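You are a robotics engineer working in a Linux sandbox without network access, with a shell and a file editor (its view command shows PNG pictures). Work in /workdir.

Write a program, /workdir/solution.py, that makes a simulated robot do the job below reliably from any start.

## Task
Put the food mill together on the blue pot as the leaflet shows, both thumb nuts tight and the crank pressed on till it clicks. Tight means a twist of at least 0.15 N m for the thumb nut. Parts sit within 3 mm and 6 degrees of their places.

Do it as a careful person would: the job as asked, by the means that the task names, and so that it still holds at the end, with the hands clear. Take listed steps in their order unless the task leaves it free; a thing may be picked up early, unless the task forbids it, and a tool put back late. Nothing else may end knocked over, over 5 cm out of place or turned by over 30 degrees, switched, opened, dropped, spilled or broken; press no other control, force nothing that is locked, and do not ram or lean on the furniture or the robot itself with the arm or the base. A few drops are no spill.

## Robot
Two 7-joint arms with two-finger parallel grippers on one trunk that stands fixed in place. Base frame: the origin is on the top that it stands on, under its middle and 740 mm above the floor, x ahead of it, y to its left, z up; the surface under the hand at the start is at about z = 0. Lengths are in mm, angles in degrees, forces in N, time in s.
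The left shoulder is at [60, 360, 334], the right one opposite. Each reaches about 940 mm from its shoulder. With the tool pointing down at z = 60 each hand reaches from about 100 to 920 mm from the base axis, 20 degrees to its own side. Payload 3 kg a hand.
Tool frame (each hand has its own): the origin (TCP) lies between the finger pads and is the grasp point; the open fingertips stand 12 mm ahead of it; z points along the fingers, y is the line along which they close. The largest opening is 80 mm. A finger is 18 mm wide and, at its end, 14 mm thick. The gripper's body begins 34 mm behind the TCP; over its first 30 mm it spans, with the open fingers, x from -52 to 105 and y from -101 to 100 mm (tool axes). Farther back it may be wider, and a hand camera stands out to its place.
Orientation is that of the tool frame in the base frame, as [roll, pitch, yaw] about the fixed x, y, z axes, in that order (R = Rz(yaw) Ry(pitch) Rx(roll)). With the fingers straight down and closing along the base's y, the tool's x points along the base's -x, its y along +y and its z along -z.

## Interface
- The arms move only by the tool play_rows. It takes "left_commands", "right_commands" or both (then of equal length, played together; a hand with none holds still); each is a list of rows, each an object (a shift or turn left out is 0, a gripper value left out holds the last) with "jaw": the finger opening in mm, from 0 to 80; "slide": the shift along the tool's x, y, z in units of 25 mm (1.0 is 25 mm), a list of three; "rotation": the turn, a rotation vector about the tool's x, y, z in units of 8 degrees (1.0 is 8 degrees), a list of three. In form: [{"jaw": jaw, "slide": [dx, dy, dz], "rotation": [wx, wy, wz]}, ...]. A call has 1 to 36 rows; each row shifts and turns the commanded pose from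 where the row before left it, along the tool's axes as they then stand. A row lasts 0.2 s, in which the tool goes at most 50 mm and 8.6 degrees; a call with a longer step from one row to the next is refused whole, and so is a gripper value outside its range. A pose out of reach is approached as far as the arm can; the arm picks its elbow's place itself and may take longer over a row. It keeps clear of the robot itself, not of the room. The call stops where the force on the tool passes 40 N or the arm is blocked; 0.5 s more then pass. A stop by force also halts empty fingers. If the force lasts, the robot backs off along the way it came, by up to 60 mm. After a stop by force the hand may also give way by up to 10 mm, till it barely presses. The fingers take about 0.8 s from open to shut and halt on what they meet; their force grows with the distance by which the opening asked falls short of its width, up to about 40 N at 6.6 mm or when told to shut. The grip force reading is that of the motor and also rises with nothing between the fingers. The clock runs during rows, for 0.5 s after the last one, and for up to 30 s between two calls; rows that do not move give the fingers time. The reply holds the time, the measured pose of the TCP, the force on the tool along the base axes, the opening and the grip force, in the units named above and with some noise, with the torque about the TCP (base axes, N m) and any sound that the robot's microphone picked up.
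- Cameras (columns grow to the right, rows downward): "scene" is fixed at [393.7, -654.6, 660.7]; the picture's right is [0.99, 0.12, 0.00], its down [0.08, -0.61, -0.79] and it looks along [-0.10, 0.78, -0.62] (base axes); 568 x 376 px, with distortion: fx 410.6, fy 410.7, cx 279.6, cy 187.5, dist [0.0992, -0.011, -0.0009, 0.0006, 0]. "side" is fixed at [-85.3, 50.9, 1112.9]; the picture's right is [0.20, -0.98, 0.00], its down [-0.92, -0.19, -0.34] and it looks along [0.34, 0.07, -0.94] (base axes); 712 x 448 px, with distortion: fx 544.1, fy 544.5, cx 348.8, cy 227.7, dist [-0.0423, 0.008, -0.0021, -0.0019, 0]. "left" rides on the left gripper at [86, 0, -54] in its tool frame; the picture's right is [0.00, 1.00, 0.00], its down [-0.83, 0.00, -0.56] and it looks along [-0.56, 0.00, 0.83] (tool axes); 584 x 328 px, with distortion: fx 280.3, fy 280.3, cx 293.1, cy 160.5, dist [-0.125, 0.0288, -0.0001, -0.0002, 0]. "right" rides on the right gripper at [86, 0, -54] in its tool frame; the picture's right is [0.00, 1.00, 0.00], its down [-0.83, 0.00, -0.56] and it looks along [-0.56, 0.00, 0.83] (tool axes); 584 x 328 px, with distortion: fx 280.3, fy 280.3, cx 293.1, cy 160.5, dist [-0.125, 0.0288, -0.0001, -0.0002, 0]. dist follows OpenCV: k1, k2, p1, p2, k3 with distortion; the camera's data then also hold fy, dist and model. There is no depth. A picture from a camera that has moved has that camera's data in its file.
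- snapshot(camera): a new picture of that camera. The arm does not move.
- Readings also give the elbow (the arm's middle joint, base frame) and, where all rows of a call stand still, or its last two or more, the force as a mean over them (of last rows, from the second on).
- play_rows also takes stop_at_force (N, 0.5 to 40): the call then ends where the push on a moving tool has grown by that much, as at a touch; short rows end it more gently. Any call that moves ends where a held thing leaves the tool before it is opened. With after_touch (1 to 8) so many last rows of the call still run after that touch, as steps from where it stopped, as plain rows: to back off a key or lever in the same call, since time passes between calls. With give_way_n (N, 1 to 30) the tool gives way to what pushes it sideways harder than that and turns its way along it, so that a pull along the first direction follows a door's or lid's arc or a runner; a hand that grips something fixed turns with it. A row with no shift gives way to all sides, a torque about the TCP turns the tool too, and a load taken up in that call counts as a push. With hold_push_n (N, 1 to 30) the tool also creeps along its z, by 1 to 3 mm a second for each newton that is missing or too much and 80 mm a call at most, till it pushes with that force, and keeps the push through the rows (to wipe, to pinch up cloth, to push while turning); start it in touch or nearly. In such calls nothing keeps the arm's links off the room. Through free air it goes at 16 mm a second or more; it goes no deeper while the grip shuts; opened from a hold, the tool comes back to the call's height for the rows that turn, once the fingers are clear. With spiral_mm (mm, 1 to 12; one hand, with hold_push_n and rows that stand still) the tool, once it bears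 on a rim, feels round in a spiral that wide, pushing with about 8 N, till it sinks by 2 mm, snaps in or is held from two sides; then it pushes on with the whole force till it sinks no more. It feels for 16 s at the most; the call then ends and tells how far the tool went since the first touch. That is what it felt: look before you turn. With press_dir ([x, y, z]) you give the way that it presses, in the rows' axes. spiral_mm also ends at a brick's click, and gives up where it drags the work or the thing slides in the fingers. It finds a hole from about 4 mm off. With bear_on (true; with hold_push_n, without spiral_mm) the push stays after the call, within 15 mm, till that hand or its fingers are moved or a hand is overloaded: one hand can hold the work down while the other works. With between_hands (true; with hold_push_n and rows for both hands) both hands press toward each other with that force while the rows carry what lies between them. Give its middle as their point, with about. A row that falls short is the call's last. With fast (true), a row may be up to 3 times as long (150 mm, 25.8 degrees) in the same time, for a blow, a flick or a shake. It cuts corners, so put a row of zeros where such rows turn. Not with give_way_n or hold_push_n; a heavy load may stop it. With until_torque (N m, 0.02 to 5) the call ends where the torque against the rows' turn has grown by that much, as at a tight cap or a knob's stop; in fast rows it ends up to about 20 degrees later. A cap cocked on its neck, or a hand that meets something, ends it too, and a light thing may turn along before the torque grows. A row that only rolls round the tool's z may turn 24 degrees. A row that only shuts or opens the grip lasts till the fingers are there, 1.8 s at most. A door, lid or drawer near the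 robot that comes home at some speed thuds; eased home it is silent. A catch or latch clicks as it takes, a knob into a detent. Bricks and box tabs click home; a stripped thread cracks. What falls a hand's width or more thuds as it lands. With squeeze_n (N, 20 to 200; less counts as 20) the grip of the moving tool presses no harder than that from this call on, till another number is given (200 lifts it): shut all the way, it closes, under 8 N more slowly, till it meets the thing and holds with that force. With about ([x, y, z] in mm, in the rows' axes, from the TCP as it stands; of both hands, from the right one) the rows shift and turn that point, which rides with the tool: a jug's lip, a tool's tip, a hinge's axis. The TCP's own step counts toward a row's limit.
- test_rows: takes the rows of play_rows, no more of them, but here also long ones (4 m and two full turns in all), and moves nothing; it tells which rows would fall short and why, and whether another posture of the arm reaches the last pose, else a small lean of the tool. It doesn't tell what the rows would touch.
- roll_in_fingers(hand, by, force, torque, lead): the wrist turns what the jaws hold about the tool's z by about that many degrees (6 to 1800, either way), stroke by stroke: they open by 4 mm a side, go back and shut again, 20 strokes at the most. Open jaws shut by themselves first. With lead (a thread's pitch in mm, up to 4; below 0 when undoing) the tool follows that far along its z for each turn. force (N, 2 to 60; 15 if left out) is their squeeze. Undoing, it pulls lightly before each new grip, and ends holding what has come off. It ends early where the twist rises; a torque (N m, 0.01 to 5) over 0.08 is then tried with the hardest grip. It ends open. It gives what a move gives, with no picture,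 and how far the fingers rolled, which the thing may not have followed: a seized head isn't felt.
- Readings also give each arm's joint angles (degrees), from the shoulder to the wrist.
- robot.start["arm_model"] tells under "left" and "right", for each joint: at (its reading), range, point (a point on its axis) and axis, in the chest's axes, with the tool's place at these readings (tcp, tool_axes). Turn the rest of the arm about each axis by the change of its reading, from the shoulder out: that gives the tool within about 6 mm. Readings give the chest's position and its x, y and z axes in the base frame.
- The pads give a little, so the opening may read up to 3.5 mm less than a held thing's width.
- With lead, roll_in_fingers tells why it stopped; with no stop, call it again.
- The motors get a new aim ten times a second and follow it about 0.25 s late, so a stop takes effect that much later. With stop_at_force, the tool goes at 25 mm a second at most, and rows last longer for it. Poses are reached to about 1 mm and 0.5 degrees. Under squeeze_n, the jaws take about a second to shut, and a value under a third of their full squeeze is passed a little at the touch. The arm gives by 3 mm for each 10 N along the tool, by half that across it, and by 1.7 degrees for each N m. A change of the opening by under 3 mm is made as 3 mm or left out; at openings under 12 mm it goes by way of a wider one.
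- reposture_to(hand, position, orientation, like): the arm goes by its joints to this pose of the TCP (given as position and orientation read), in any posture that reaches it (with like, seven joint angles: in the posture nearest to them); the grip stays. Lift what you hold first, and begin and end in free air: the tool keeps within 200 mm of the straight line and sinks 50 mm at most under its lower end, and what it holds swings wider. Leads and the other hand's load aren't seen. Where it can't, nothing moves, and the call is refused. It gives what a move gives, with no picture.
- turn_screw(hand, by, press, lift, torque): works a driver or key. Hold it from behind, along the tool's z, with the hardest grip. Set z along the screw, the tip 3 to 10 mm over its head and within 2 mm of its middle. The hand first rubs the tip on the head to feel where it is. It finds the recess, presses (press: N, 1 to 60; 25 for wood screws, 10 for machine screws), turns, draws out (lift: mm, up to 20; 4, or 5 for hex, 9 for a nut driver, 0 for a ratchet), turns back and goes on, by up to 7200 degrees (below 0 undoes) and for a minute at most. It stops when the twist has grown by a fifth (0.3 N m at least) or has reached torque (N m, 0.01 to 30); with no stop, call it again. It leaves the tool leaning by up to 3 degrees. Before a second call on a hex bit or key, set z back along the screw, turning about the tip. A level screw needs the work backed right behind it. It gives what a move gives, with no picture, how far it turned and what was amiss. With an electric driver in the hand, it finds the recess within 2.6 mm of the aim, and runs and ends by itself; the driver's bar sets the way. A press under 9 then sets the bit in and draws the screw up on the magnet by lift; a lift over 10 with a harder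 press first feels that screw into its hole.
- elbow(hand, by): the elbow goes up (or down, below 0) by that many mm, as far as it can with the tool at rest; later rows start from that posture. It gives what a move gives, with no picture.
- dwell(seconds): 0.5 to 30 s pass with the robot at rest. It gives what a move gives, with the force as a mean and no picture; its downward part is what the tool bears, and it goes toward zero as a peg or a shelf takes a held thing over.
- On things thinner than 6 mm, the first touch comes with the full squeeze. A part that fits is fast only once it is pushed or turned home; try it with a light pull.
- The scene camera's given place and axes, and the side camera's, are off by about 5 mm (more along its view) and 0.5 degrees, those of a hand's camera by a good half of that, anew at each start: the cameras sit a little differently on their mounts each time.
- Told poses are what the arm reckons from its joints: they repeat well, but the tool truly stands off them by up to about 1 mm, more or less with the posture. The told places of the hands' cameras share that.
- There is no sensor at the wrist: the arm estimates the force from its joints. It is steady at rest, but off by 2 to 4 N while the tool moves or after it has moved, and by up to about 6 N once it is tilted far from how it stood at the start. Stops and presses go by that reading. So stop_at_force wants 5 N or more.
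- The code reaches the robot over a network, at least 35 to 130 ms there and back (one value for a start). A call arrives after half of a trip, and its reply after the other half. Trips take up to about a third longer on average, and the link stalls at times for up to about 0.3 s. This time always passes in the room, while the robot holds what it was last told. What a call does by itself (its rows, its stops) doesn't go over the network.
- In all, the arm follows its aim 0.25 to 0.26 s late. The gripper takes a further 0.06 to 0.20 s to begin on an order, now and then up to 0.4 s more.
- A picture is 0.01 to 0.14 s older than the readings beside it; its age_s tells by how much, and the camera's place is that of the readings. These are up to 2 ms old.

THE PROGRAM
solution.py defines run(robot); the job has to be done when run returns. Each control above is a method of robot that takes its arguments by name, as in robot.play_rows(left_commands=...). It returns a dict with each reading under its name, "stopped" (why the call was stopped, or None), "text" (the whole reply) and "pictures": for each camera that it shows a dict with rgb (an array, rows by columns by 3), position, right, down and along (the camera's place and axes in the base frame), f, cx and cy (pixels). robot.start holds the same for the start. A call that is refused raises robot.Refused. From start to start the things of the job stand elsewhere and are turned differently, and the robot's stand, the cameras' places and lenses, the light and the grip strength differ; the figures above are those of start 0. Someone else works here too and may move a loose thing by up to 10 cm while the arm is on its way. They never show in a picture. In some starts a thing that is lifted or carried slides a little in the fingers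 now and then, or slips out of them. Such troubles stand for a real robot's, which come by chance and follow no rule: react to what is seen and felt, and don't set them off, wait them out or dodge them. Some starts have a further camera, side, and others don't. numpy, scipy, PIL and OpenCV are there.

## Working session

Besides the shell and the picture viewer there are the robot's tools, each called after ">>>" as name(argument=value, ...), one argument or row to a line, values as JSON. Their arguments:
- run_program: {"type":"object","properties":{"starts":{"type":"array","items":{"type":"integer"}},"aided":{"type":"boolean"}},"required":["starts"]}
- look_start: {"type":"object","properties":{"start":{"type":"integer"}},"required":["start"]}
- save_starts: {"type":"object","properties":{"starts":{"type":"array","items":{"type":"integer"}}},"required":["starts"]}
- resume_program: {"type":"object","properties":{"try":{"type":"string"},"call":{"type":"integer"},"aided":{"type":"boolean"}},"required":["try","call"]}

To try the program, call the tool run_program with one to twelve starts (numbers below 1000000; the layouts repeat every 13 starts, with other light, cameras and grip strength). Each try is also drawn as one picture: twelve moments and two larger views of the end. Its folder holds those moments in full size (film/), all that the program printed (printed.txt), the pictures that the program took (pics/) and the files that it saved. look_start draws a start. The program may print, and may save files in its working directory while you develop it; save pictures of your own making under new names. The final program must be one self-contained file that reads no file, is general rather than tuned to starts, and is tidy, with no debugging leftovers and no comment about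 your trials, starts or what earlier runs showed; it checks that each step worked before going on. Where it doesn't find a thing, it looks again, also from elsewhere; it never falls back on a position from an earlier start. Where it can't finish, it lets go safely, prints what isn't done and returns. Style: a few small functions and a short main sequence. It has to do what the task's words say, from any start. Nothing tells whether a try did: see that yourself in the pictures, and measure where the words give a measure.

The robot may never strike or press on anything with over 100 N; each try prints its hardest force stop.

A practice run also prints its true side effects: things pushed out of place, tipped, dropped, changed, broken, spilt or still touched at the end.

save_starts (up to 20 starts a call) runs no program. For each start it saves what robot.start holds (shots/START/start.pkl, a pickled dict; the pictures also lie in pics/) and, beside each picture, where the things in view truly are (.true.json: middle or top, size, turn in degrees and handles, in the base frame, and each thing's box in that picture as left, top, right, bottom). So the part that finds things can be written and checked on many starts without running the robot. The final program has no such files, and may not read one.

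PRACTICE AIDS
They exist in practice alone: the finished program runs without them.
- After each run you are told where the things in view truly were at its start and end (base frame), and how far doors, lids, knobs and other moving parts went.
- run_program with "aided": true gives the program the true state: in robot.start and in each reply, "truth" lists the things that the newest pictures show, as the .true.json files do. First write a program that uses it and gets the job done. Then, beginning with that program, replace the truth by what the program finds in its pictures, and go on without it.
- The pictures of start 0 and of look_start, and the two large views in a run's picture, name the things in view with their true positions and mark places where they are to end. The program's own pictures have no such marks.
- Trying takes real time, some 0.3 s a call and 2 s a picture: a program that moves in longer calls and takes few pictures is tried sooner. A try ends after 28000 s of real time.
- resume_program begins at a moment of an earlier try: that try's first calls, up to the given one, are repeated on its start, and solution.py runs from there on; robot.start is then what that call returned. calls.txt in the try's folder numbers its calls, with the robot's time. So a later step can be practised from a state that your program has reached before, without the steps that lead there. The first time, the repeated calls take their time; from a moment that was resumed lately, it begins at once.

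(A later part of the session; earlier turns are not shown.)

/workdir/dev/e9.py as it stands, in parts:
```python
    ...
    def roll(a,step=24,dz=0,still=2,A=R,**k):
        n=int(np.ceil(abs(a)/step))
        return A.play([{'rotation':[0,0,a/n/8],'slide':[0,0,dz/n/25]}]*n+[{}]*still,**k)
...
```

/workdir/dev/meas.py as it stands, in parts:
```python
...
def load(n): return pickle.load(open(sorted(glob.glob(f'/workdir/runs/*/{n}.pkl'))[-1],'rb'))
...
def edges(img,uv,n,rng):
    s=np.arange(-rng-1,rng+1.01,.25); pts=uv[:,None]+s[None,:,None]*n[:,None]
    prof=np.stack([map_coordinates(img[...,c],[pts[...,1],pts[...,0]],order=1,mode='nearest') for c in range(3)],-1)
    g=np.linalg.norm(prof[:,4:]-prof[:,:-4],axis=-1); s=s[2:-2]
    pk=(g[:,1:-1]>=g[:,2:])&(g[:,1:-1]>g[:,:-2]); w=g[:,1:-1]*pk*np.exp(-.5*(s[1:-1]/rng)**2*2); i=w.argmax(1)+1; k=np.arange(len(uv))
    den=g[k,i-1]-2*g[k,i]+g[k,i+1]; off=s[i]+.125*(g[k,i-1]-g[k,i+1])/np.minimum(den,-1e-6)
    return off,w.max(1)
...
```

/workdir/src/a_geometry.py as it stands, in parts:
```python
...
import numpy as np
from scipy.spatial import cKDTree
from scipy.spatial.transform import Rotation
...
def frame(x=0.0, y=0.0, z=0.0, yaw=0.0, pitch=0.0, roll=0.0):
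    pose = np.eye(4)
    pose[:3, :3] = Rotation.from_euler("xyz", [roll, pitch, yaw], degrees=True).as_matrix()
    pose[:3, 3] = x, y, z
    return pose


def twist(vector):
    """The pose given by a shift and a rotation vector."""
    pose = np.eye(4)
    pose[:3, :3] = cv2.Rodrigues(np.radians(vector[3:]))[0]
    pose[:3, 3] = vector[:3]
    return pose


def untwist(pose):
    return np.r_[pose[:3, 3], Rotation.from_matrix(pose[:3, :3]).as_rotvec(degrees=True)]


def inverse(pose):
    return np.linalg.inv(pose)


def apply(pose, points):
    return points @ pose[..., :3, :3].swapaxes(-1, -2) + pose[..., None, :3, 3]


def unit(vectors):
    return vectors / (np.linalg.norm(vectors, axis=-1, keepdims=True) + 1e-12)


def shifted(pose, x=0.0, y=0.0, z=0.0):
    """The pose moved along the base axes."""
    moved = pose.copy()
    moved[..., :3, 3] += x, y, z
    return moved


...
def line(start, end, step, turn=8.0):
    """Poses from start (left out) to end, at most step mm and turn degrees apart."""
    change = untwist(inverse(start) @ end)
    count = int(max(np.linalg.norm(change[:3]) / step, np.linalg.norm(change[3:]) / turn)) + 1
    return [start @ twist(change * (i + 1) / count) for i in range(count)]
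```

View /workdir/v/m.png

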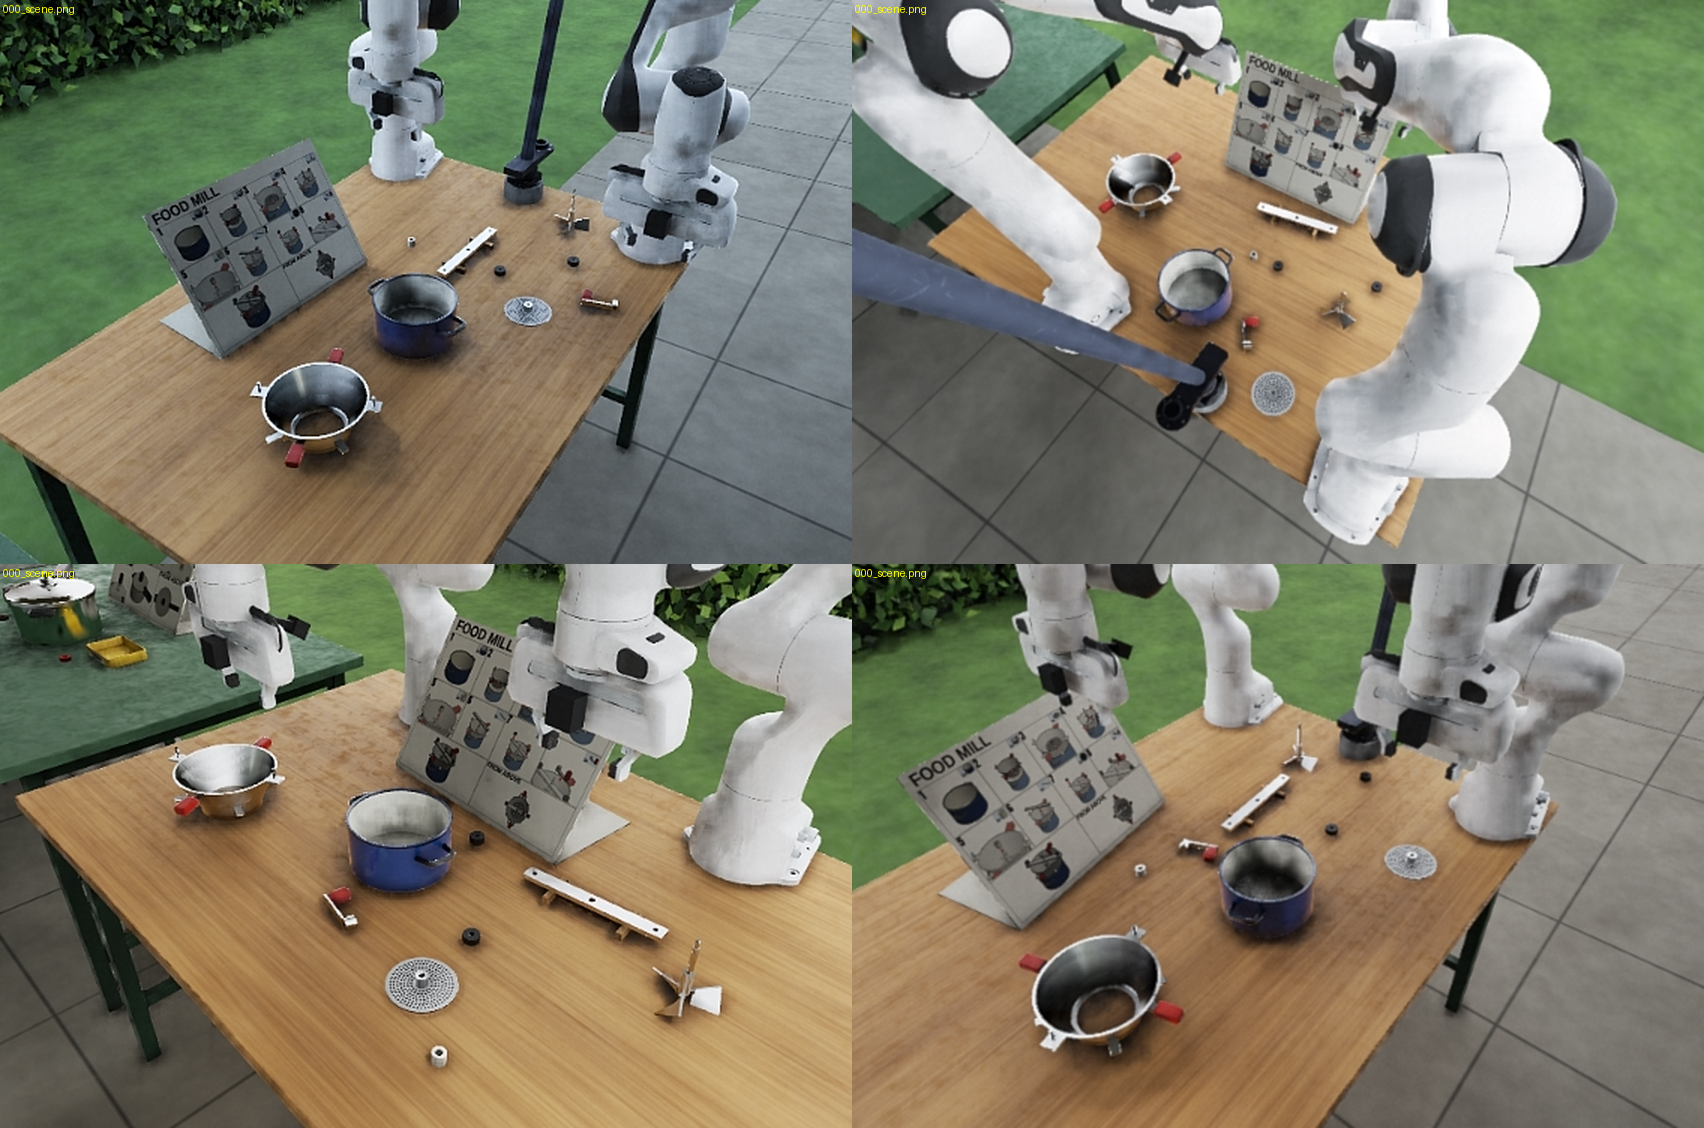

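```bash
cd /workdir && python3 - <<'EOF'
import pickle,numpy as np
np.set_printoptions(precision=2,suppress=True,linewidth=200)
import sys; sys.path.insert(0,'src')
from a_geometry import *
for s in (100,101,108):
    d=pickle.load(open(f'runs/022_start{s}/s1.pkl','rb'))
    N=frame(86,0,-54)@frame(pitch=-34.2)@frame(yaw=90)
    for e in d['log']:
        p=e['pic']; C=np.eye(4); C[:3,:3]=np.c_[p['right'],p['down'],p['along']]; C[:3,3]=p['position']
        L=inverse(e['tool'])@C
        print(s,e['arm'][0],e['tag'],L[:3,3],untwist(inverse(N)@L)[3:],e['opening'],p['age_s'], p['right'])
EOF
```

```text
100 l survey [ 85.67   0.8  -54.87] [ 0.1  -0.03  0.05] 79.9 0.052 [-0.64  0.77 -0.  ]
100 l survey [ 86.62   1.11 -54.42] [ 0.01 -0.07 -0.  ] 79.9 0.049 [-0.09  1.    0.  ]
100 l survey [ 87.04   0.83 -54.12] [ 0.02 -0.08  0.  ] 79.9 0.033 [ 0.5   0.87 -0.01]
100 l survey [ 87.32   0.17 -53.86] [-0.05 -0.14  0.13] 79.9 0.024 [ 0.91  0.42 -0.  ]
100 l survey [ 88.05   0.19 -53.6 ] [-0.02 -0.14 -0.04] 79.9 0.034 [ 0.77  0.64 -0.  ]
100 l survey [ 86.68   0.88 -54.52] [0.01 0.06 0.1 ] 79.9 0.044 [ 0.34  0.94 -0.01]
100 l survey [ 86.21   1.08 -54.6 ] [-0.01 -0.01  0.1 ] 79.9 0.028 [-0.17  0.99  0.  ]
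100 l survey [ 85.73   0.72 -54.55] [-0.02  0.04  0.07] 79.9 0.03 [-0.64  0.77  0.  ]
100 l finger [ 86.29   0.7  -54.5 ] [ 0.01 -0.01  0.07] 49.9 0.04 [-0.  1.  0.]
100 l finger [ 86.29   0.7  -54.4 ] [ 0.01 -0.01  0.07] 19.9 0.033 [-0.  1.  0.]
100 l finger [ 86.29   0.7  -54.5 ] [ 0.02 -0.01  0.07] 79.7 0.024 [-0.  1.  0.]
100 r survey [ 85.37   0.48 -53.52] [ 0.05 -0.03  0.09] 79.9 0.05 [ 0.64  0.77 -0.  ]
100 r survey [ 85.79  -0.03 -53.96] [0.02 0.   0.08] 79.9 0.028 [ 0.09  1.   -0.01]
100 r survey [ 85.68   0.08 -54.18] [ 0.02 -0.04  0.03] 79.9 0.02 [-0.5   0.87  0.  ]
100 r survey [ 85.41  -0.07 -53.77] [-0.02  0.08  0.13] 79.9 0.044 [-0.91  0.42 -0.  ]
100 r survey [ 85.58  -0.14 -54.04] [ 0.04 -0.02 -0.  ] 79.9 0.027 [-0.77  0.64  0.  ]
100 r survey [ 86.35   0.17 -53.41] [ 0.02 -0.08 -0.04] 79.9 0.05 [-0.34  0.94  0.  ]
100 r survey [ 85.82   0.12 -53.68] [ 0.08 -0.03  0.05] 79.9 0.038 [0.17 0.99 0.  ]
100 r survey [ 86.14   0.56 -53.58] [-0.06 -0.08  0.02] 79.9 0.027 [0.65 0.76 0.  ]
100 r finger [ 85.7    0.03 -53.2 ] [-0.02 -0.04 -0.01] 49.9 0.018 [ 0.    1.   -0.01]
100 r finger [ 85.7    0.03 -53.2 ] [-0.02 -0.04 -0.01] 19.9 0.034 [ 0.    1.   -0.01]
100 r finger [ 85.7    0.03 -53.2 ] [-0.02 -0.04 -0.01] 79.9 0.025 [ 0.    1.   -0.01]
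101 l survey [ 86.85  -0.85 -54.27] [-0.08 -0.03 -0.07] 80.1 0.04 [-0.65  0.76 -0.  ]
101 l survey [ 86.15  -0.83 -54.46] [-0.14  0.03 -0.12] 80.1 0.053 [-0.08  1.    0.01]
101 l survey [ 85.95  -0.6  -55.01] [-0.    0.13 -0.01] 80.1 0.022 [0.5  0.87 0.  ]
101 l survey [ 85.76   0.31 -55.2 ] [-0.01 -0.02 -0.19] 80.1 0.032 [0.91 0.42 0.  ]
101 l survey [ 85.14  -0.33 -54.85] [-0.07  0.09 -0.08] 80.1 0.051 [ 0.76  0.65 -0.01]
101 l survey [ 85.51  -0.97 -54.74] [-0.04  0.16  0.02] 80.1 0.03 [0.34 0.94 0.  ]
101 l survey [ 86.38  -1.2  -54.6 ] [-0.14  0.07  0.08] 80.1 0.053 [-0.17  0.99 -0.  ]
101 l survey [ 86.76  -1.06 -54.64] [-0.16  0.04 -0.01] 80.1 0.031 [-0.64  0.77  0.  ]
101 l finger [ 86.1   -1.3  -54.85] [-0.06  0.12  0.01] 49.9 0.026 [-0.  1.  0.]
101 l finger [ 85.7   -1.01 -54.45] [-0.04  0.12  0.01] 20.0 0.023 [-0.  1.  0.]
101 l finger [ 85.7   -1.11 -54.45] [-0.04  0.12  0.02] 80.1 0.037 [-0.  1.  0.]
101 r survey [ 85.77  -0.23 -53.57] [-0.02  0.14 -0.01] 80.1 0.024 [0.64 0.76 0.  ]
101 r survey [ 85.84  -0.25 -53.3 ] [-0.09  0.16  0.03] 80.1 0.044 [0.08 1.   0.  ]
101 r survey [ 85.69  -0.22 -53.71] [-0.13  0.05  0.05] 80.1 0.05 [-0.5   0.87 -0.  ]
101 r survey [ 85.82  -0.22 -53.46] [-0.08 -0.01  0.07] 80.1 0.023 [-0.9   0.43  0.  ]
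101 r survey [ 86.32  -0.1  -53.01] [-0.16 -0.05 -0.08] 80.1 0.033 [-0.76  0.64  0.  ]
101 r survey [ 86.26  -0.27 -53.67] [-0.15  0.02 -0.04] 80.1 0.038 [-0.35  0.94 -0.  ]
101 r survey [ 86.41  -0.99 -52.93] [-0.19 -0.28  0.09] 80.1 0.047 [0.17 0.98 0.  ]
101 r survey [ 86.05  -0.86 -53.51] [-0.01  0.1  -0.01] 80.1 0.023 [0.65 0.76 0.  ]
101 r finger [ 86.29  -0.14 -53.4 ] [-0.06  0.08 -0.02] 49.9 0.021 [ 0.  1. -0.]
101 r finger [ 86.29  -0.24 -53.4 ] [-0.06  0.09 -0.02] 20.0 0.035 [ 0.  1. -0.]
101 r finger [ 86.29  -0.14 -53.4 ] [-0.06  0.09 -0.02] 79.4 0.046 [ 0.  1. -0.]
108 l survey [ 86.3    0.97 -54.77] [-0.01 -0.02 -0.11] 80.0 0.034 [-0.64  0.77  0.01]
108 l survey [ 86.95   1.11 -53.92] [ 0.01 -0.1  -0.05] 80.0 0.034 [-0.09  1.   -0.  ]
108 l survey [ 87.5    0.3  -53.69] [-0.01 -0.12 -0.1 ] 80.0 0.02 [ 0.5   0.87 -0.  ]
108 l survey [ 87.55  -0.01 -53.64] [-0.12 -0.13 -0.07] 80.0 0.03 [ 0.91  0.42 -0.  ]
108 l survey [ 87.64  -0.08 -54.13] [-0.13  0.05 -0.02] 80.0 0.02 [ 0.76  0.65 -0.  ]
108 l survey [ 87.27   0.55 -54.2 ] [ 0.   -0.04 -0.03] 80.0 0.027 [ 0.35  0.94 -0.  ]
108 l survey [ 86.63   1.21 -54.51] [ 0.04  0.02 -0.08] 80.0 0.03 [-0.18  0.98 -0.  ]
108 l survey [ 86.48   1.32 -54.69] [ 0.03 -0.05 -0.03] 80.0 0.05 [-0.64  0.77 -0.  ]
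108 l finger [ 86.91   1.14 -54.65] [ 0.02 -0.01 -0.08] 50.0 0.047 [0. 1. 0.]
108 l finger [ 86.91   1.14 -54.65] [ 0.02 -0.01 -0.08] 20.0 0.037 [0. 1. 0.]
108 l finger [ 86.91   1.14 -54.65] [ 0.03 -0.01 -0.08] 80.0 0.03 [0. 1. 0.]
108 r survey [ 85.55  -0.89 -53.76] [0.06 0.21 0.08] 80.0 0.019 [ 0.64  0.77 -0.  ]
108 r survey [ 85.62   0.33 -53.97] [ 0.02 -0.04 -0.  ] 80.0 0.049 [ 0.1  1.  -0. ]
108 r survey [ 85.45  -0.15 -53.79] [0.01 0.02 0.05] 80.0 0.032 [-0.51  0.86 -0.  ]
108 r survey [ 85.43   0.04 -54.  ] [ 0.01  0.01 -0.01] 80.0 0.019 [-0.9   0.43  0.  ]
108 r survey [ 85.76  -0.03 -53.42] [ 0.07 -0.01 -0.02] 80.0 0.049 [-0.77  0.64 -0.  ]
108 r survey [ 85.61  -0.21 -53.44] [ 0.03 -0.11 -0.11] 80.0 0.039 [-0.34  0.94  0.  ]
108 r survey [ 86.13   0.16 -53.39] [-0.02 -0.08 -0.11] 80.0 0.019 [ 0.17  0.99 -0.  ]
108 r survey [ 86.13   0.38 -53.52] [ 0.   -0.02 -0.02] 80.0 0.049 [ 0.64  0.77 -0.  ]
108 r finger [ 86.2    0.56 -53.55] [ 0.   -0.04 -0.01] 50.0 0.046 [ 0.01  1.   -0.  ]
108 r finger [ 86.2    0.56 -53.55] [ 0.   -0.04 -0.01] 20.0 0.039 [ 0.01  1.   -0.  ]
108 r finger [ 86.2    0.56 -53.55] [ 0.   -0.04 -0.01] 80.0 0.039 [ 0.01  1.   -0.  ]
```

```bash
cd /workdir
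cat > src/b_shapes.py <<'EOF'


# ---------------------------------------------------------------- shapes

def skin(grid):
    """The quads between neighbouring points of a grid."""
    corners = grid[:-1, :-1], grid[1:, :-1], grid[1:, 1:], grid[:-1, 1:]
    return np.stack(corners, 2).reshape(-1, 4, 3)


def lathe(*profile, x=0.0, y=0.0):
    """A round solid from its outline: (radius, height) points, anticlockwise."""
    r, z = np.array(profile + profile[:1], float).T
    turn = np.linspace(0, 2 * np.pi, 73 if r.max() > 40 else 33)[:, None]
    return skin(np.stack([x + r * np.cos(turn), y + r * np.sin(turn), z + 0 * turn], -1))


def rod(radius, low, high, x=0.0, y=0.0):
    return lathe((0, low), (radius, low), (radius, high), (0, high), x=x, y=y)


def slab(top, under):
    """A solid from its top face, anticlockwise, and the way to its under face."""
    top = np.array(top, float)
    walls = skin(np.stack([top + under, top], 1)[[0, 1, 2, 3, 0]])
    return np.concatenate([walls, [top, (top + under)[::-1]]])


def box(x0, x1, y0, y1, z0, z1):
    return slab([(x0, y0, z1), (x1, y0, z1), (x1, y1, z1), (x0, y1, z1)], (0, 0, z0 - z1))


def around(count, *solids):
    """The solids, repeated evenly round the z axis."""
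    return [apply(frame(yaw=360 * i / count), s) for i in range(count) for s in solids]


def thinned(points, spacing):
    return points[np.unique(points // spacing, axis=0, return_index=True)[1]]


def scatter(solids, spacing):
    """Points spread over the faces of the solids."""
    points = []
    for a, b, c, d in np.concatenate(solids):
        counts = np.linalg.norm([b - a, d - a], axis=1) * 1.5 // spacing + 2
        s, t = np.mgrid[0:1:counts[0] * 1j, 0:1:counts[1] * 1j].reshape(2, -1, 1)
        points.append((a + s * (b - a)) * (1 - t) + (d + s * (c - d)) * t)
    return thinned(np.concatenate(points), spacing)


class Shape:
    """A rigid body: faces, the edges that a camera may see, and points on its surface.

    The first `painted` solids have the colour that gives the body away. It looks the
    same after 1 / `symmetry` of a turn, and rests on the table at the (pitch, roll)
    pairs in `rests`, the upright one first.
    """

    def __init__(self, solids, colour="any", painted=1, symmetry=360, rests=((0, 0),)):
        self.colour, self.symmetry = colour, symmetry
        faces = np.concatenate(solids)
        normals = unit(np.cross(faces[:, 2] - faces[:, 0], faces[:, 3] - faces[:, 1]))
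        real = np.linalg.norm(normals, axis=1) > 0.5
        self.faces, self.normals = faces[real], normals[real]
        self.points = scatter(solids, 4)
        self.painted = scatter(solids[:painted], 4)
        turned = [frame(pitch=pitch, roll=roll) for pitch, roll in rests]
        self.rests = [shifted(t, z=-apply(t, faces)[..., 2].min()) for t in turned]
        self.trace_edges()

    def trace_edges(self):
        """Cut the edges into short pieces, each with the normals of its two faces."""
        starts, ends = self.faces.reshape(-1, 3), np.roll(self.faces, -1, 1).reshape(-1, 3)
        twin = cKDTree(np.c_[starts, ends]).query(np.c_[ends, starts])[1]
        counts = np.ceil(np.linalg.norm(ends - starts, axis=1) / 4 - 1e-6).astype(int)
        counts[twin <= np.arange(len(twin))] = 0
        edge = np.repeat(np.arange(len(counts)), counts)
        self.pieces = (ends - starts)[edge] / counts[edge, None]
        order = np.arange(len(edge)) - (np.cumsum(counts) - counts)[edge]
        self.middles = starts[edge] + self.pieces * (order[:, None] + 0.5)
        self.sides = self.normals[edge // 4], self.normals[twin[edge] // 4]
        self.sharp = (self.sides[0] * self.sides[1]).sum(1) < 0.75


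POT = Shape([lathe((82, 0), (82, 90), (77.5, 90), (77.5, 4), (0, 4), (0, 0)),
             *around(2, box(-27, 27, 109.5, 117.5, 66, 74), box(19, 27, 80, 109.4, 66, 74),
                     box(-27, -19, 80, 109.4, 66, 74))], "blue", symmetry=2)
BOWL = Shape([*around(2, box(-11, 11, 93, 134, 58, 72)),
              lathe((43, 0), (53, 0), (53, 4), (86, 72), (89, 72), (89, 75), (84.5, 75),
                    (49.5, 3), (43, 3)),
              *around(2, box(87, 111, -12, 12, 71, 75), rod(2.8, 75, 95, x=98)),
              *around(4, apply(frame(yaw=45), box(68, 96, -8, 8, 30, 39)))],
             "red", painted=2, symmetry=2)
DISC = Shape([lathe((3.1, 0), (48.4, 0), (48.4, 3), (8.6, 3), (8.6, 19), (4.5, 19), (3.1, 17))],
             "grey")
PADDLE = Shape([lathe((0, 5), (2.5, 5), (2.5, 16), (7, 16), (7, 50.5), (3.75, 50.5),
                      (3.75, 92.5), (2.5, 92.5), (2.5, 104.5), (0, 104.5)),
                *around(3, slab([(10.8, -1.8, 2), (45.6, -6.4, 2), (41.3, 22.4, 20),
                                 (11.2, 4.2, 20)], (0, 1.7, -2.5)))], symmetry=3)
SPACER = Shape([lathe((4.15, 0), (8.75, 0), (8.75, 16.5), (5.2, 16.5), (4.15, 15))], "grey")
BAR = Shape([box(-112, 112, -12, 12, 0, 8), rod(4.8, 8, 8.05),
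             *around(2, rod(3.9, 8, 8.05, x=98))], symmetry=2)
NUT = Shape([lathe((3.6, 0), (10, 0), (10, 4), (12.7, 4), (12.7, 16), (3.6, 16))], "dark")
CRANK = Shape([lathe((0, 5), (7, 5), (11.1, 13), (11.1, 34), (7, 39), (0, 39), x=58.3),
               lathe((3.85, 0), (8.7, 0), (8.7, 17), (7, 19.3), (0, 19.3), (0, 2)),
               box(7, 68.3, -5.2, 5.2, 0.3, 5)], "red", symmetry=1,
              rests=((0, 0), (-2, 91), (-2, -91)))
LEAFLET = Shape([slab([(-210, -96, 3), (210, -96, 3), (210, 60, 265), (-210, 60, 265)], (0, 3, -2)),
                 box(-210, 210, -93, 96, 0, 2)], "grey", symmetry=1)
FINGER = Shape([box(-8.8, 8.8, 0, 10, -6, 12)])
EOF
cat > src/c_vision.py <<'EOF'


# ---------------------------------------------------------------- vision

FOCAL, CANVAS = 280.0, (720, 420)
LENS = np.array([[FOCAL, 0, CANVAS[0] / 2], [0, FOCAL, CANVAS[1] / 2], [0, 0, 1]])


class Thing:
    """A shape at a pose, which may ride on a carrier: a hand or another thing."""

    def __init__(self, name, shape, pose=None):
        self.name, self.shape, self.local, self.carrier = name, shape, pose, None

    @property
    def pose(self):
        return self.local if self.carrier is None else self.carrier.pose @ self.local

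    def put(self, pose, carrier=None):
        self.carrier = carrier
        self.local = pose if carrier is None else inverse(carrier.pose) @ pose


def edge_keys(pixels, directions):
    """Pixels with their edges' directions, as points for a nearest-neighbour search."""
    double = 2 * np.arctan2(directions[..., 1], directions[..., 0])
    return np.concatenate([pixels, 2.5 * np.stack([np.cos(double), np.sin(double)], -1)], -1)


class View:
    """A picture, freed of distortion, with its camera's pose and the edges in it."""

    def __init__(self, picture, pose, in_front=()):
        lens = np.array([[picture["f"], 0, picture["cx"]], [0, picture["fy"], picture["cy"]],
                         [0, 0, 1]])
        maps = cv2.initUndistortRectifyMap(lens, np.array(picture["dist"]), None, LENS, CANVAS,
                                           cv2.CV_32FC1)
        rgb = np.asarray(picture["rgb"], np.float32)
        self.rgb = cv2.remap(rgb, *maps, cv2.INTER_CUBIC, borderMode=cv2.BORDER_REPLICATE)
        self.valid = cv2.remap(np.ones(rgb.shape[:2], np.uint8), *maps, cv2.INTER_NEAREST)
        self.pose, self.in_front = pose, list(in_front)
        self.edges = cKDTree(self.find_edges())

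    def find_edges(self):
        smooth = cv2.GaussianBlur(np.sqrt(self.rgb.clip(0) + 10) * 200, (0, 0), 0.6)
        slopes = np.stack([cv2.Sobel(smooth, -1, 1, 0), cv2.Sobel(smooth, -1, 0, 1)])
        strength = np.sqrt((slopes ** 2).sum((0, 3)))
        steepest = (slopes ** 2).sum(0).argmax(-1)[None, ..., None]
        across = unit(np.moveaxis(np.take_along_axis(slopes, steepest, 3)[..., 0], 0, -1))
        dx, dy = (across * strength[..., None]).astype(np.int16).transpose(2, 0, 1).copy()
        rows, columns = np.nonzero(cv2.Canny(dx, dy, 350, 600, L2gradient=True) & self.valid)
        pixels, across = np.c_[columns, rows], across[rows, columns]
        step = across / np.abs(across).max(1, keepdims=True)
        low, top, high = (ndimage.map_coordinates(strength, (pixels + k * step).T[::-1], order=1)
                          for k in (-1, 0, 1))
        peak = np.clip((high - low) / np.maximum(4 * top - 2 * low - 2 * high, 1), -0.6, 0.6)
        return edge_keys(pixels + peak[:, None] * step, across[:, ::-1] * (-1, 1))

    def project(self, points):
        local = apply(inverse(self.pose), points)
        return FOCAL * local[..., :2] / np.maximum(local[..., 2:], 1) + LENS[:2, 2]

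    def shows(self, points):
        columns, rows = np.clip(self.project(points), 0, np.subtract(CANVAS, 1)).astype(int).T
        return self.valid[rows, columns] > 0

    def hidden(self, points, bodies):
        """Which of the points lie behind a face of the bodies, given as (shape, pose)."""
        hidden = np.zeros(len(points), bool)
        for shape, pose in bodies:
            eye = apply(inverse(pose), self.pose[None, :3, 3])
            rays, faces = apply(inverse(pose), points) - eye, shape.faces - eye
            depth = (faces[:, 0] * shape.normals).sum(1)
            faces, normals, depth = faces[depth < 0], shape.normals[depth < 0], depth[depth < 0]
            ray, face = np.nonzero((rays - unit(rays)) @ normals.T < depth)
            for wall in np.cross(faces, np.roll(faces, -1, 1)).swapaxes(0, 1):
                within = np.einsum("ij,ij->i", rays[ray], wall[face]) <= 1e-6
                ray, face = ray[within], face[within]
            hidden[ray] = True
        return hidden

    def outline(self, shape, pose, others):
        """The edge pieces of a shape that show here, in its own frame, and their weights."""
        sight = shape.middles - apply(inverse(pose), self.pose[None, :3, 3])
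        first, second = ((sight * side).sum(1) < 0 for side in shape.sides)
        chosen = np.flatnonzero((first != second) | (first & shape.sharp))
        chosen = chosen[self.shows(apply(pose, shape.middles[chosen]))]
        bodies = [(shape, pose), *others, *self.in_front]
        chosen = chosen[~self.hidden(apply(pose, shape.middles[chosen]), bodies)]
        middles, pieces = shape.middles[chosen], shape.pieces[chosen]
        lengths = np.linalg.norm(self.trace(pose, middles, pieces)[1], axis=1)
        return middles, pieces, lengths * np.where((first != second)[chosen], 1, 0.5)

    def trace(self, poses, middles, pieces):
        pixels = self.project(apply(poses, middles))
        return pixels, self.project(apply(poses, middles + pieces)) - pixels

    def support(self, poses, middles, pieces, weights, slack):
        """For each pose, how much of an outline lies on edges of the picture."""
        keys = edge_keys(*self.trace(poses, middles, pieces))
        misses = self.edges.query(keys, distance_upper_bound=3 * slack)[0]
        return np.exp(-0.5 * (misses / slack) ** 2) @ weights


def refine(shape, pose, views, others, pivot, spread):
    """Pull a pose onto the pictures' edges; returns it with the share of edges that agree.

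    It moves by a shift and a turn in the pivot's frame, whose likely sizes are `spread`.
    """
    change, stiffness = np.zeros(6), np.diag(1 / np.square(spread))
    start = inverse(pivot) @ pose
    for i, slack in enumerate([4, 3, 3, 2, 2, 1.5, 1.5, 1, 1, 1, 1, 1]):
        if i % 6 == 0:
            outlines = [view.outline(shape, pose, others) for view in views]
        matrix, pull = stiffness.copy(), -stiffness @ change
        for view, (middles, pieces, weights) in zip(views, outlines):
            pixels, along = view.trace(pose, middles, pieces)
            misses, nearest = view.edges.query(edge_keys(pixels, along))
            across = unit(along[:, ::-1] * (1, -1))
            errors = ((view.edges.data[nearest, :2] - pixels) * across).sum(1)
            depth = apply(inverse(view.pose) @ pose, middles)[:, 2:]
            push = np.c_[FOCAL * across, ((LENS[:2, 2] - pixels) * across).sum(1)] / depth
            push = push @ view.pose[:3, :3].T @ pivot[:3, :3]
            lever = apply(inverse(pivot) @ pose, middles) - change[:3]
            effect = np.c_[push, np.radians(np.cross(lever, push))]
            trust = weights * np.exp(-0.5 * (misses / slack) ** 2)
            matrix += effect.T * trust @ effect
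            pull += effect.T * trust @ errors
        change += np.linalg.solve(matrix, pull)
        pose = pivot @ twist(change) @ start
    agreed = sum(v.support(pose, *outline, 1.5) for v, outline in zip(views, outlines))
    return pose, agreed / (sum(outline[2].sum() for outline in outlines) + 20)
EOF
sed -i 's/^from scipy.spatial import cKDTree/from scipy import ndimage\nfrom scipy.spatial import cKDTree/' src/a_geometry.py
cat > dev/lib.py <<'EOF'
import glob,pickle,time,sys
for _f in sorted(glob.glob('/workdir/src/[a-y]_*.py')): exec(compile(open(_f).read(),_f,'exec'))
np.set_printoptions(precision=2,suppress=True,linewidth=200)
MOUNT0=frame(86,0,-54)@frame(pitch=-34.2)@frame(yaw=90)
def survey_data(s): return pickle.load(open(glob.glob(f'/workdir/runs/022_start{s}/s1.pkl')[0],'rb'))
def draw(view,bodies,others=(),scale=2,crop=True,edges=False,pad=25,size=None):
    pts=[]
    for sh,po in bodies:
        m,p,w=view.outline(sh,po,[b for b in list(bodies)+list(others) if b[1] is not po]); px,al=view.trace(po,m,p)
        ok=view.edges.query(edge_keys(px,al))[0]<1.5 if len(px) else np.zeros(0,bool); pts.append((px,al,ok))
    P=np.vstack([p[0] for p in pts]); l,t,r,b=0,0,*CANVAS
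    if crop and len(P): l,t=np.maximum(P.min(0)-pad,0).astype(int); r,b=np.minimum(P.max(0)+pad,CANVAS).astype(int)
    if size: scale=min(size[0]/(r-l),size[1]/(b-t))
    im=cv2.resize(view.rgb.clip(0,255).astype(np.uint8)[t:b,l:r,::-1],None,fx=scale,fy=scale,interpolation=cv2.INTER_CUBIC)
    f=lambda u:tuple(np.int32(((u-(l,t)+.5)*scale-.5)*16))
    if edges:
        for e in view.edges.data: cv2.circle(im,f(e[:2]),8,(255,255,0),-1,cv2.LINE_AA,4)
    for px,al,ok in pts:
        for u,a,k in zip(px,al,ok): cv2.line(im,f(u-a*.25),f(u+a*.25),(0,255,0) if k else (255,0,255),1,cv2.LINE_AA,4)
    return im
def sheet(ims,cols,out='/workdir/v/m.png'):
    h=max(i.shape[0] for i in ims); w=max(i.shape[1] for i in ims); M=np.zeros((h*((len(ims)+cols-1)//cols),w*cols,3),np.uint8)
    for k,i in enumerate(ims): M[k//cols*h:k//cols*h+i.shape[0],k%cols*w:k%cols*w+i.shape[1]]=i
    cv2.imwrite(out,M)
EOF
cat > dev/t1.py <<'EOF'
exec(open('/workdir/dev/lib.py').read())
d=survey_data(104); ims=[]
for arm in ('left','right'):
    es=[e for e in d['log'] if e['arm']==arm and e['tag']=='survey']
    pic=dict(es[0]['pic'],rgb=np.mean([e['pic']['rgb'] for e in es],0))
    t=time.time(); v=View(pic,MOUNT0); print(time.time()-t,len(v.edges.data))
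    ims.append(draw(v,[(FINGER,frame(y=40)),(FINGER,frame(y=-40,yaw=180))],scale=4,edges=True,pad=50))
e=d['log'][2]; v=View(e['pic'],e['tool']@MOUNT0); ims.append(draw(v,[(POT,frame(183,148,0,0))],crop=False,edges=True,scale=2.2))
sheet([np.vstack([ims[0],ims[1]]),ims[2]],1)
EOF
time python3 dev/t1.py
```

```text
0.04714369773864746 23074
0.047594547271728516 14001
real	0m1.434s
user	0m1.561s
sys	0m0.129s
```

View /workdir/v/m.png

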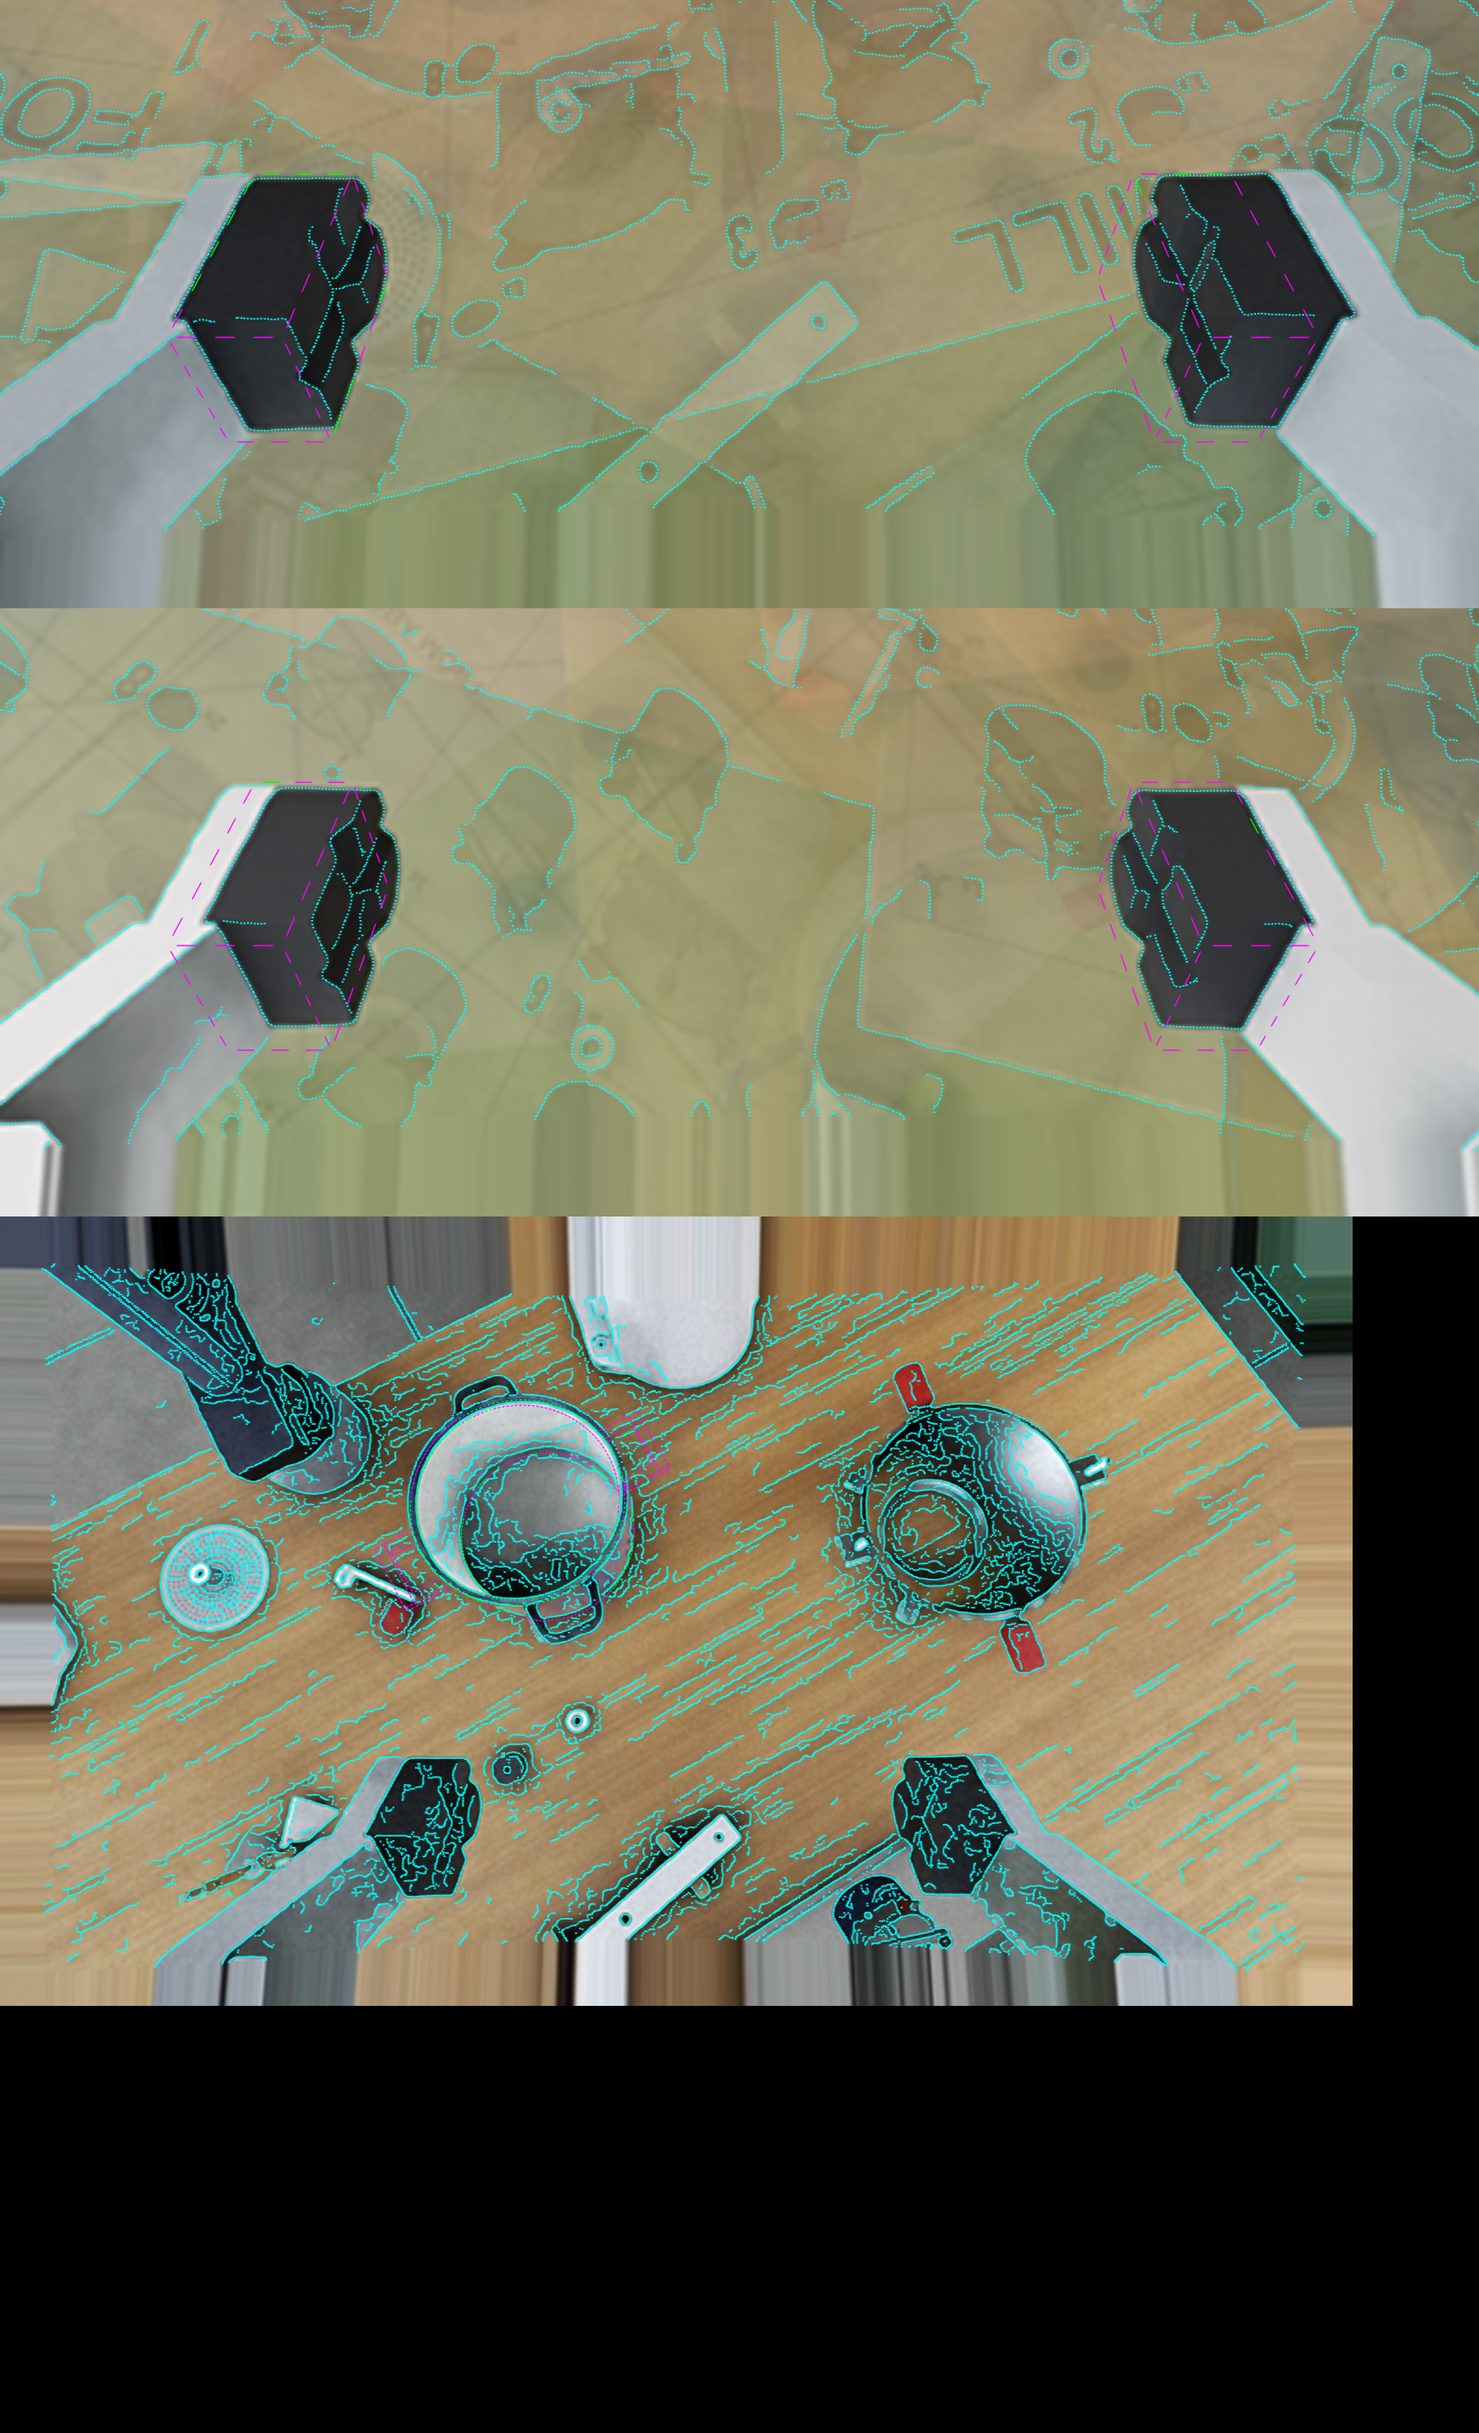

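```bash
cd /workdir && python3 - <<'EOF'
s=open('src/c_vision.py').read()
s=s.replace("np.sqrt(self.rgb.clip(0) + 10) * 200","np.sqrt(self.rgb.clip(0) + 40) * 200")
s=s.replace("cv2.Canny(dx, dy, 350, 600, L2gradient=True) & self.valid","cv2.Canny(dx, dy, 550, 900, L2gradient=True) & self.valid")
s=s.replace("""        self.valid = cv2.remap(np.ones(rgb.shape[:2], np.uint8), *maps, cv2.INTER_NEAREST)
""","""        inner = np.pad(np.ones(np.subtract(rgb.shape[:2], 4), np.uint8), 2)
        self.valid = cv2.remap(inner, *maps, cv2.INTER_NEAREST)
""")
open('src/c_vision.py','w').write(s)
EOF
cat > dev/t2.py <<'EOF'
exec(open('/workdir/dev/lib.py').read())
for s in range(100,112):
    d=survey_data(s)
    for arm in ('left','right'):
        L=np.concatenate([np.log(e['pic']['rgb'][:230:3,::3].reshape(-1,3)+8.) for e in d['log'] if e['arm']==arm and e['tag']=='survey'])
        a,b=L[:,0]-L[:,1],L[:,1]-L[:,2]; m=(a>.08)&(b>.15)
        print(s,arm,m.mean().round(2),np.exp(np.median(L[m],0))-8,np.percentile(a[m],[2,50,98]),np.percentile(b[m],[2,50,98]),np.percentile(L[m].mean(1),[2,50,98]))
EOF
python3 dev/t2.py
```

```text
100 left 0.5 [177. 142.  89.] [0.12 0.21 0.31] [0.27 0.42 0.55] [4.17 4.93 5.18]
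100 right 0.57 [184. 139.  87.] [0.15 0.27 0.35] [0.23 0.42 0.55] [4.1  4.93 5.26]
101 left 0.44 [152. 119.  82.] [0.14 0.22 0.29] [0.19 0.32 0.5 ] [3.93 4.8  5.12]
101 right 0.6 [153. 120.  85.] [0.13 0.22 0.31] [0.2  0.3  0.45] [3.92 4.82 5.11]
102 left 0.59 [187. 151.  99.] [0.1 0.2 0.3] [0.23 0.38 0.52] [4.13 5.   5.32]
102 right 0.49 [180. 146.  94.] [0.11 0.19 0.34] [0.26 0.4  0.53] [4.27 4.97 5.24]
103 left 0.55 [181. 134.  86.] [0.16 0.28 0.35] [0.23 0.41 0.54] [3.97 4.91 5.21]
103 right 0.5 [170. 137.  91.] [0.12 0.21 0.32] [0.26 0.37 0.5 ] [4.19 4.92 5.2 ]
104 left 0.6 [178. 144.  99.] [0.11 0.2  0.3 ] [0.2  0.33 0.49] [4.12 4.98 5.26]
104 right 0.47 [194. 156. 105.] [0.14 0.21 0.33] [0.24 0.36 0.49] [4.26 5.05 5.32]
105 left 0.59 [183. 141.  90.] [0.14 0.24 0.36] [0.23 0.41 0.55] [4.06 4.95 5.25]
105 right 0.5 [194. 156. 101.] [0.15 0.21 0.36] [0.26 0.4  0.54] [4.35 5.03 5.24]
106 left 0.55 [172. 129.  81.] [0.17 0.27 0.38] [0.26 0.42 0.56] [4.03 4.87 5.15]
106 right 0.5 [179. 130.  80.] [0.17 0.3  0.38] [0.22 0.44 0.57] [3.86 4.88 5.18]
107 left 0.47 [139. 114.  81.] [0.12 0.18 0.24] [0.19 0.3  0.43] [4.09 4.76 5.  ]
107 right 0.34 [130. 114.  83.] [0.08 0.12 0.18] [0.2  0.29 0.4 ] [4.07 4.75 4.96]
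108 left 0.46 [152. 115.  76.] [0.16 0.26 0.33] [0.24 0.36 0.5 ] [4.07 4.77 5.07]
108 right 0.42 [177. 129.  82.] [0.2 0.3 0.4] [0.28 0.42 0.54] [4.12 4.88 5.12]
109 left 0.49 [157. 124.  81.] [0.12 0.22 0.31] [0.24 0.38 0.52] [3.98 4.83 5.09]
109 right 0.55 [146. 111.  69.] [0.15 0.25 0.32] [0.23 0.42 0.54] [3.73 4.72 5.03]
110 left 0.56 [171. 132.  91.] [0.15 0.25 0.34] [0.22 0.33 0.46] [4.16 4.91 5.19]
110 right 0.51 [168. 112.  67.] [0.22 0.37 0.46] [0.19 0.46 0.59] [3.73 4.76 5.12]
111 left 0.59 [173. 139.  97.] [0.11 0.2  0.31] [0.2  0.32 0.48] [4.05 4.95 5.26]
111 right 0.48 [188. 150. 103.] [0.14 0.22 0.34] [0.22 0.34 0.47] [4.29 5.02 5.25]
```

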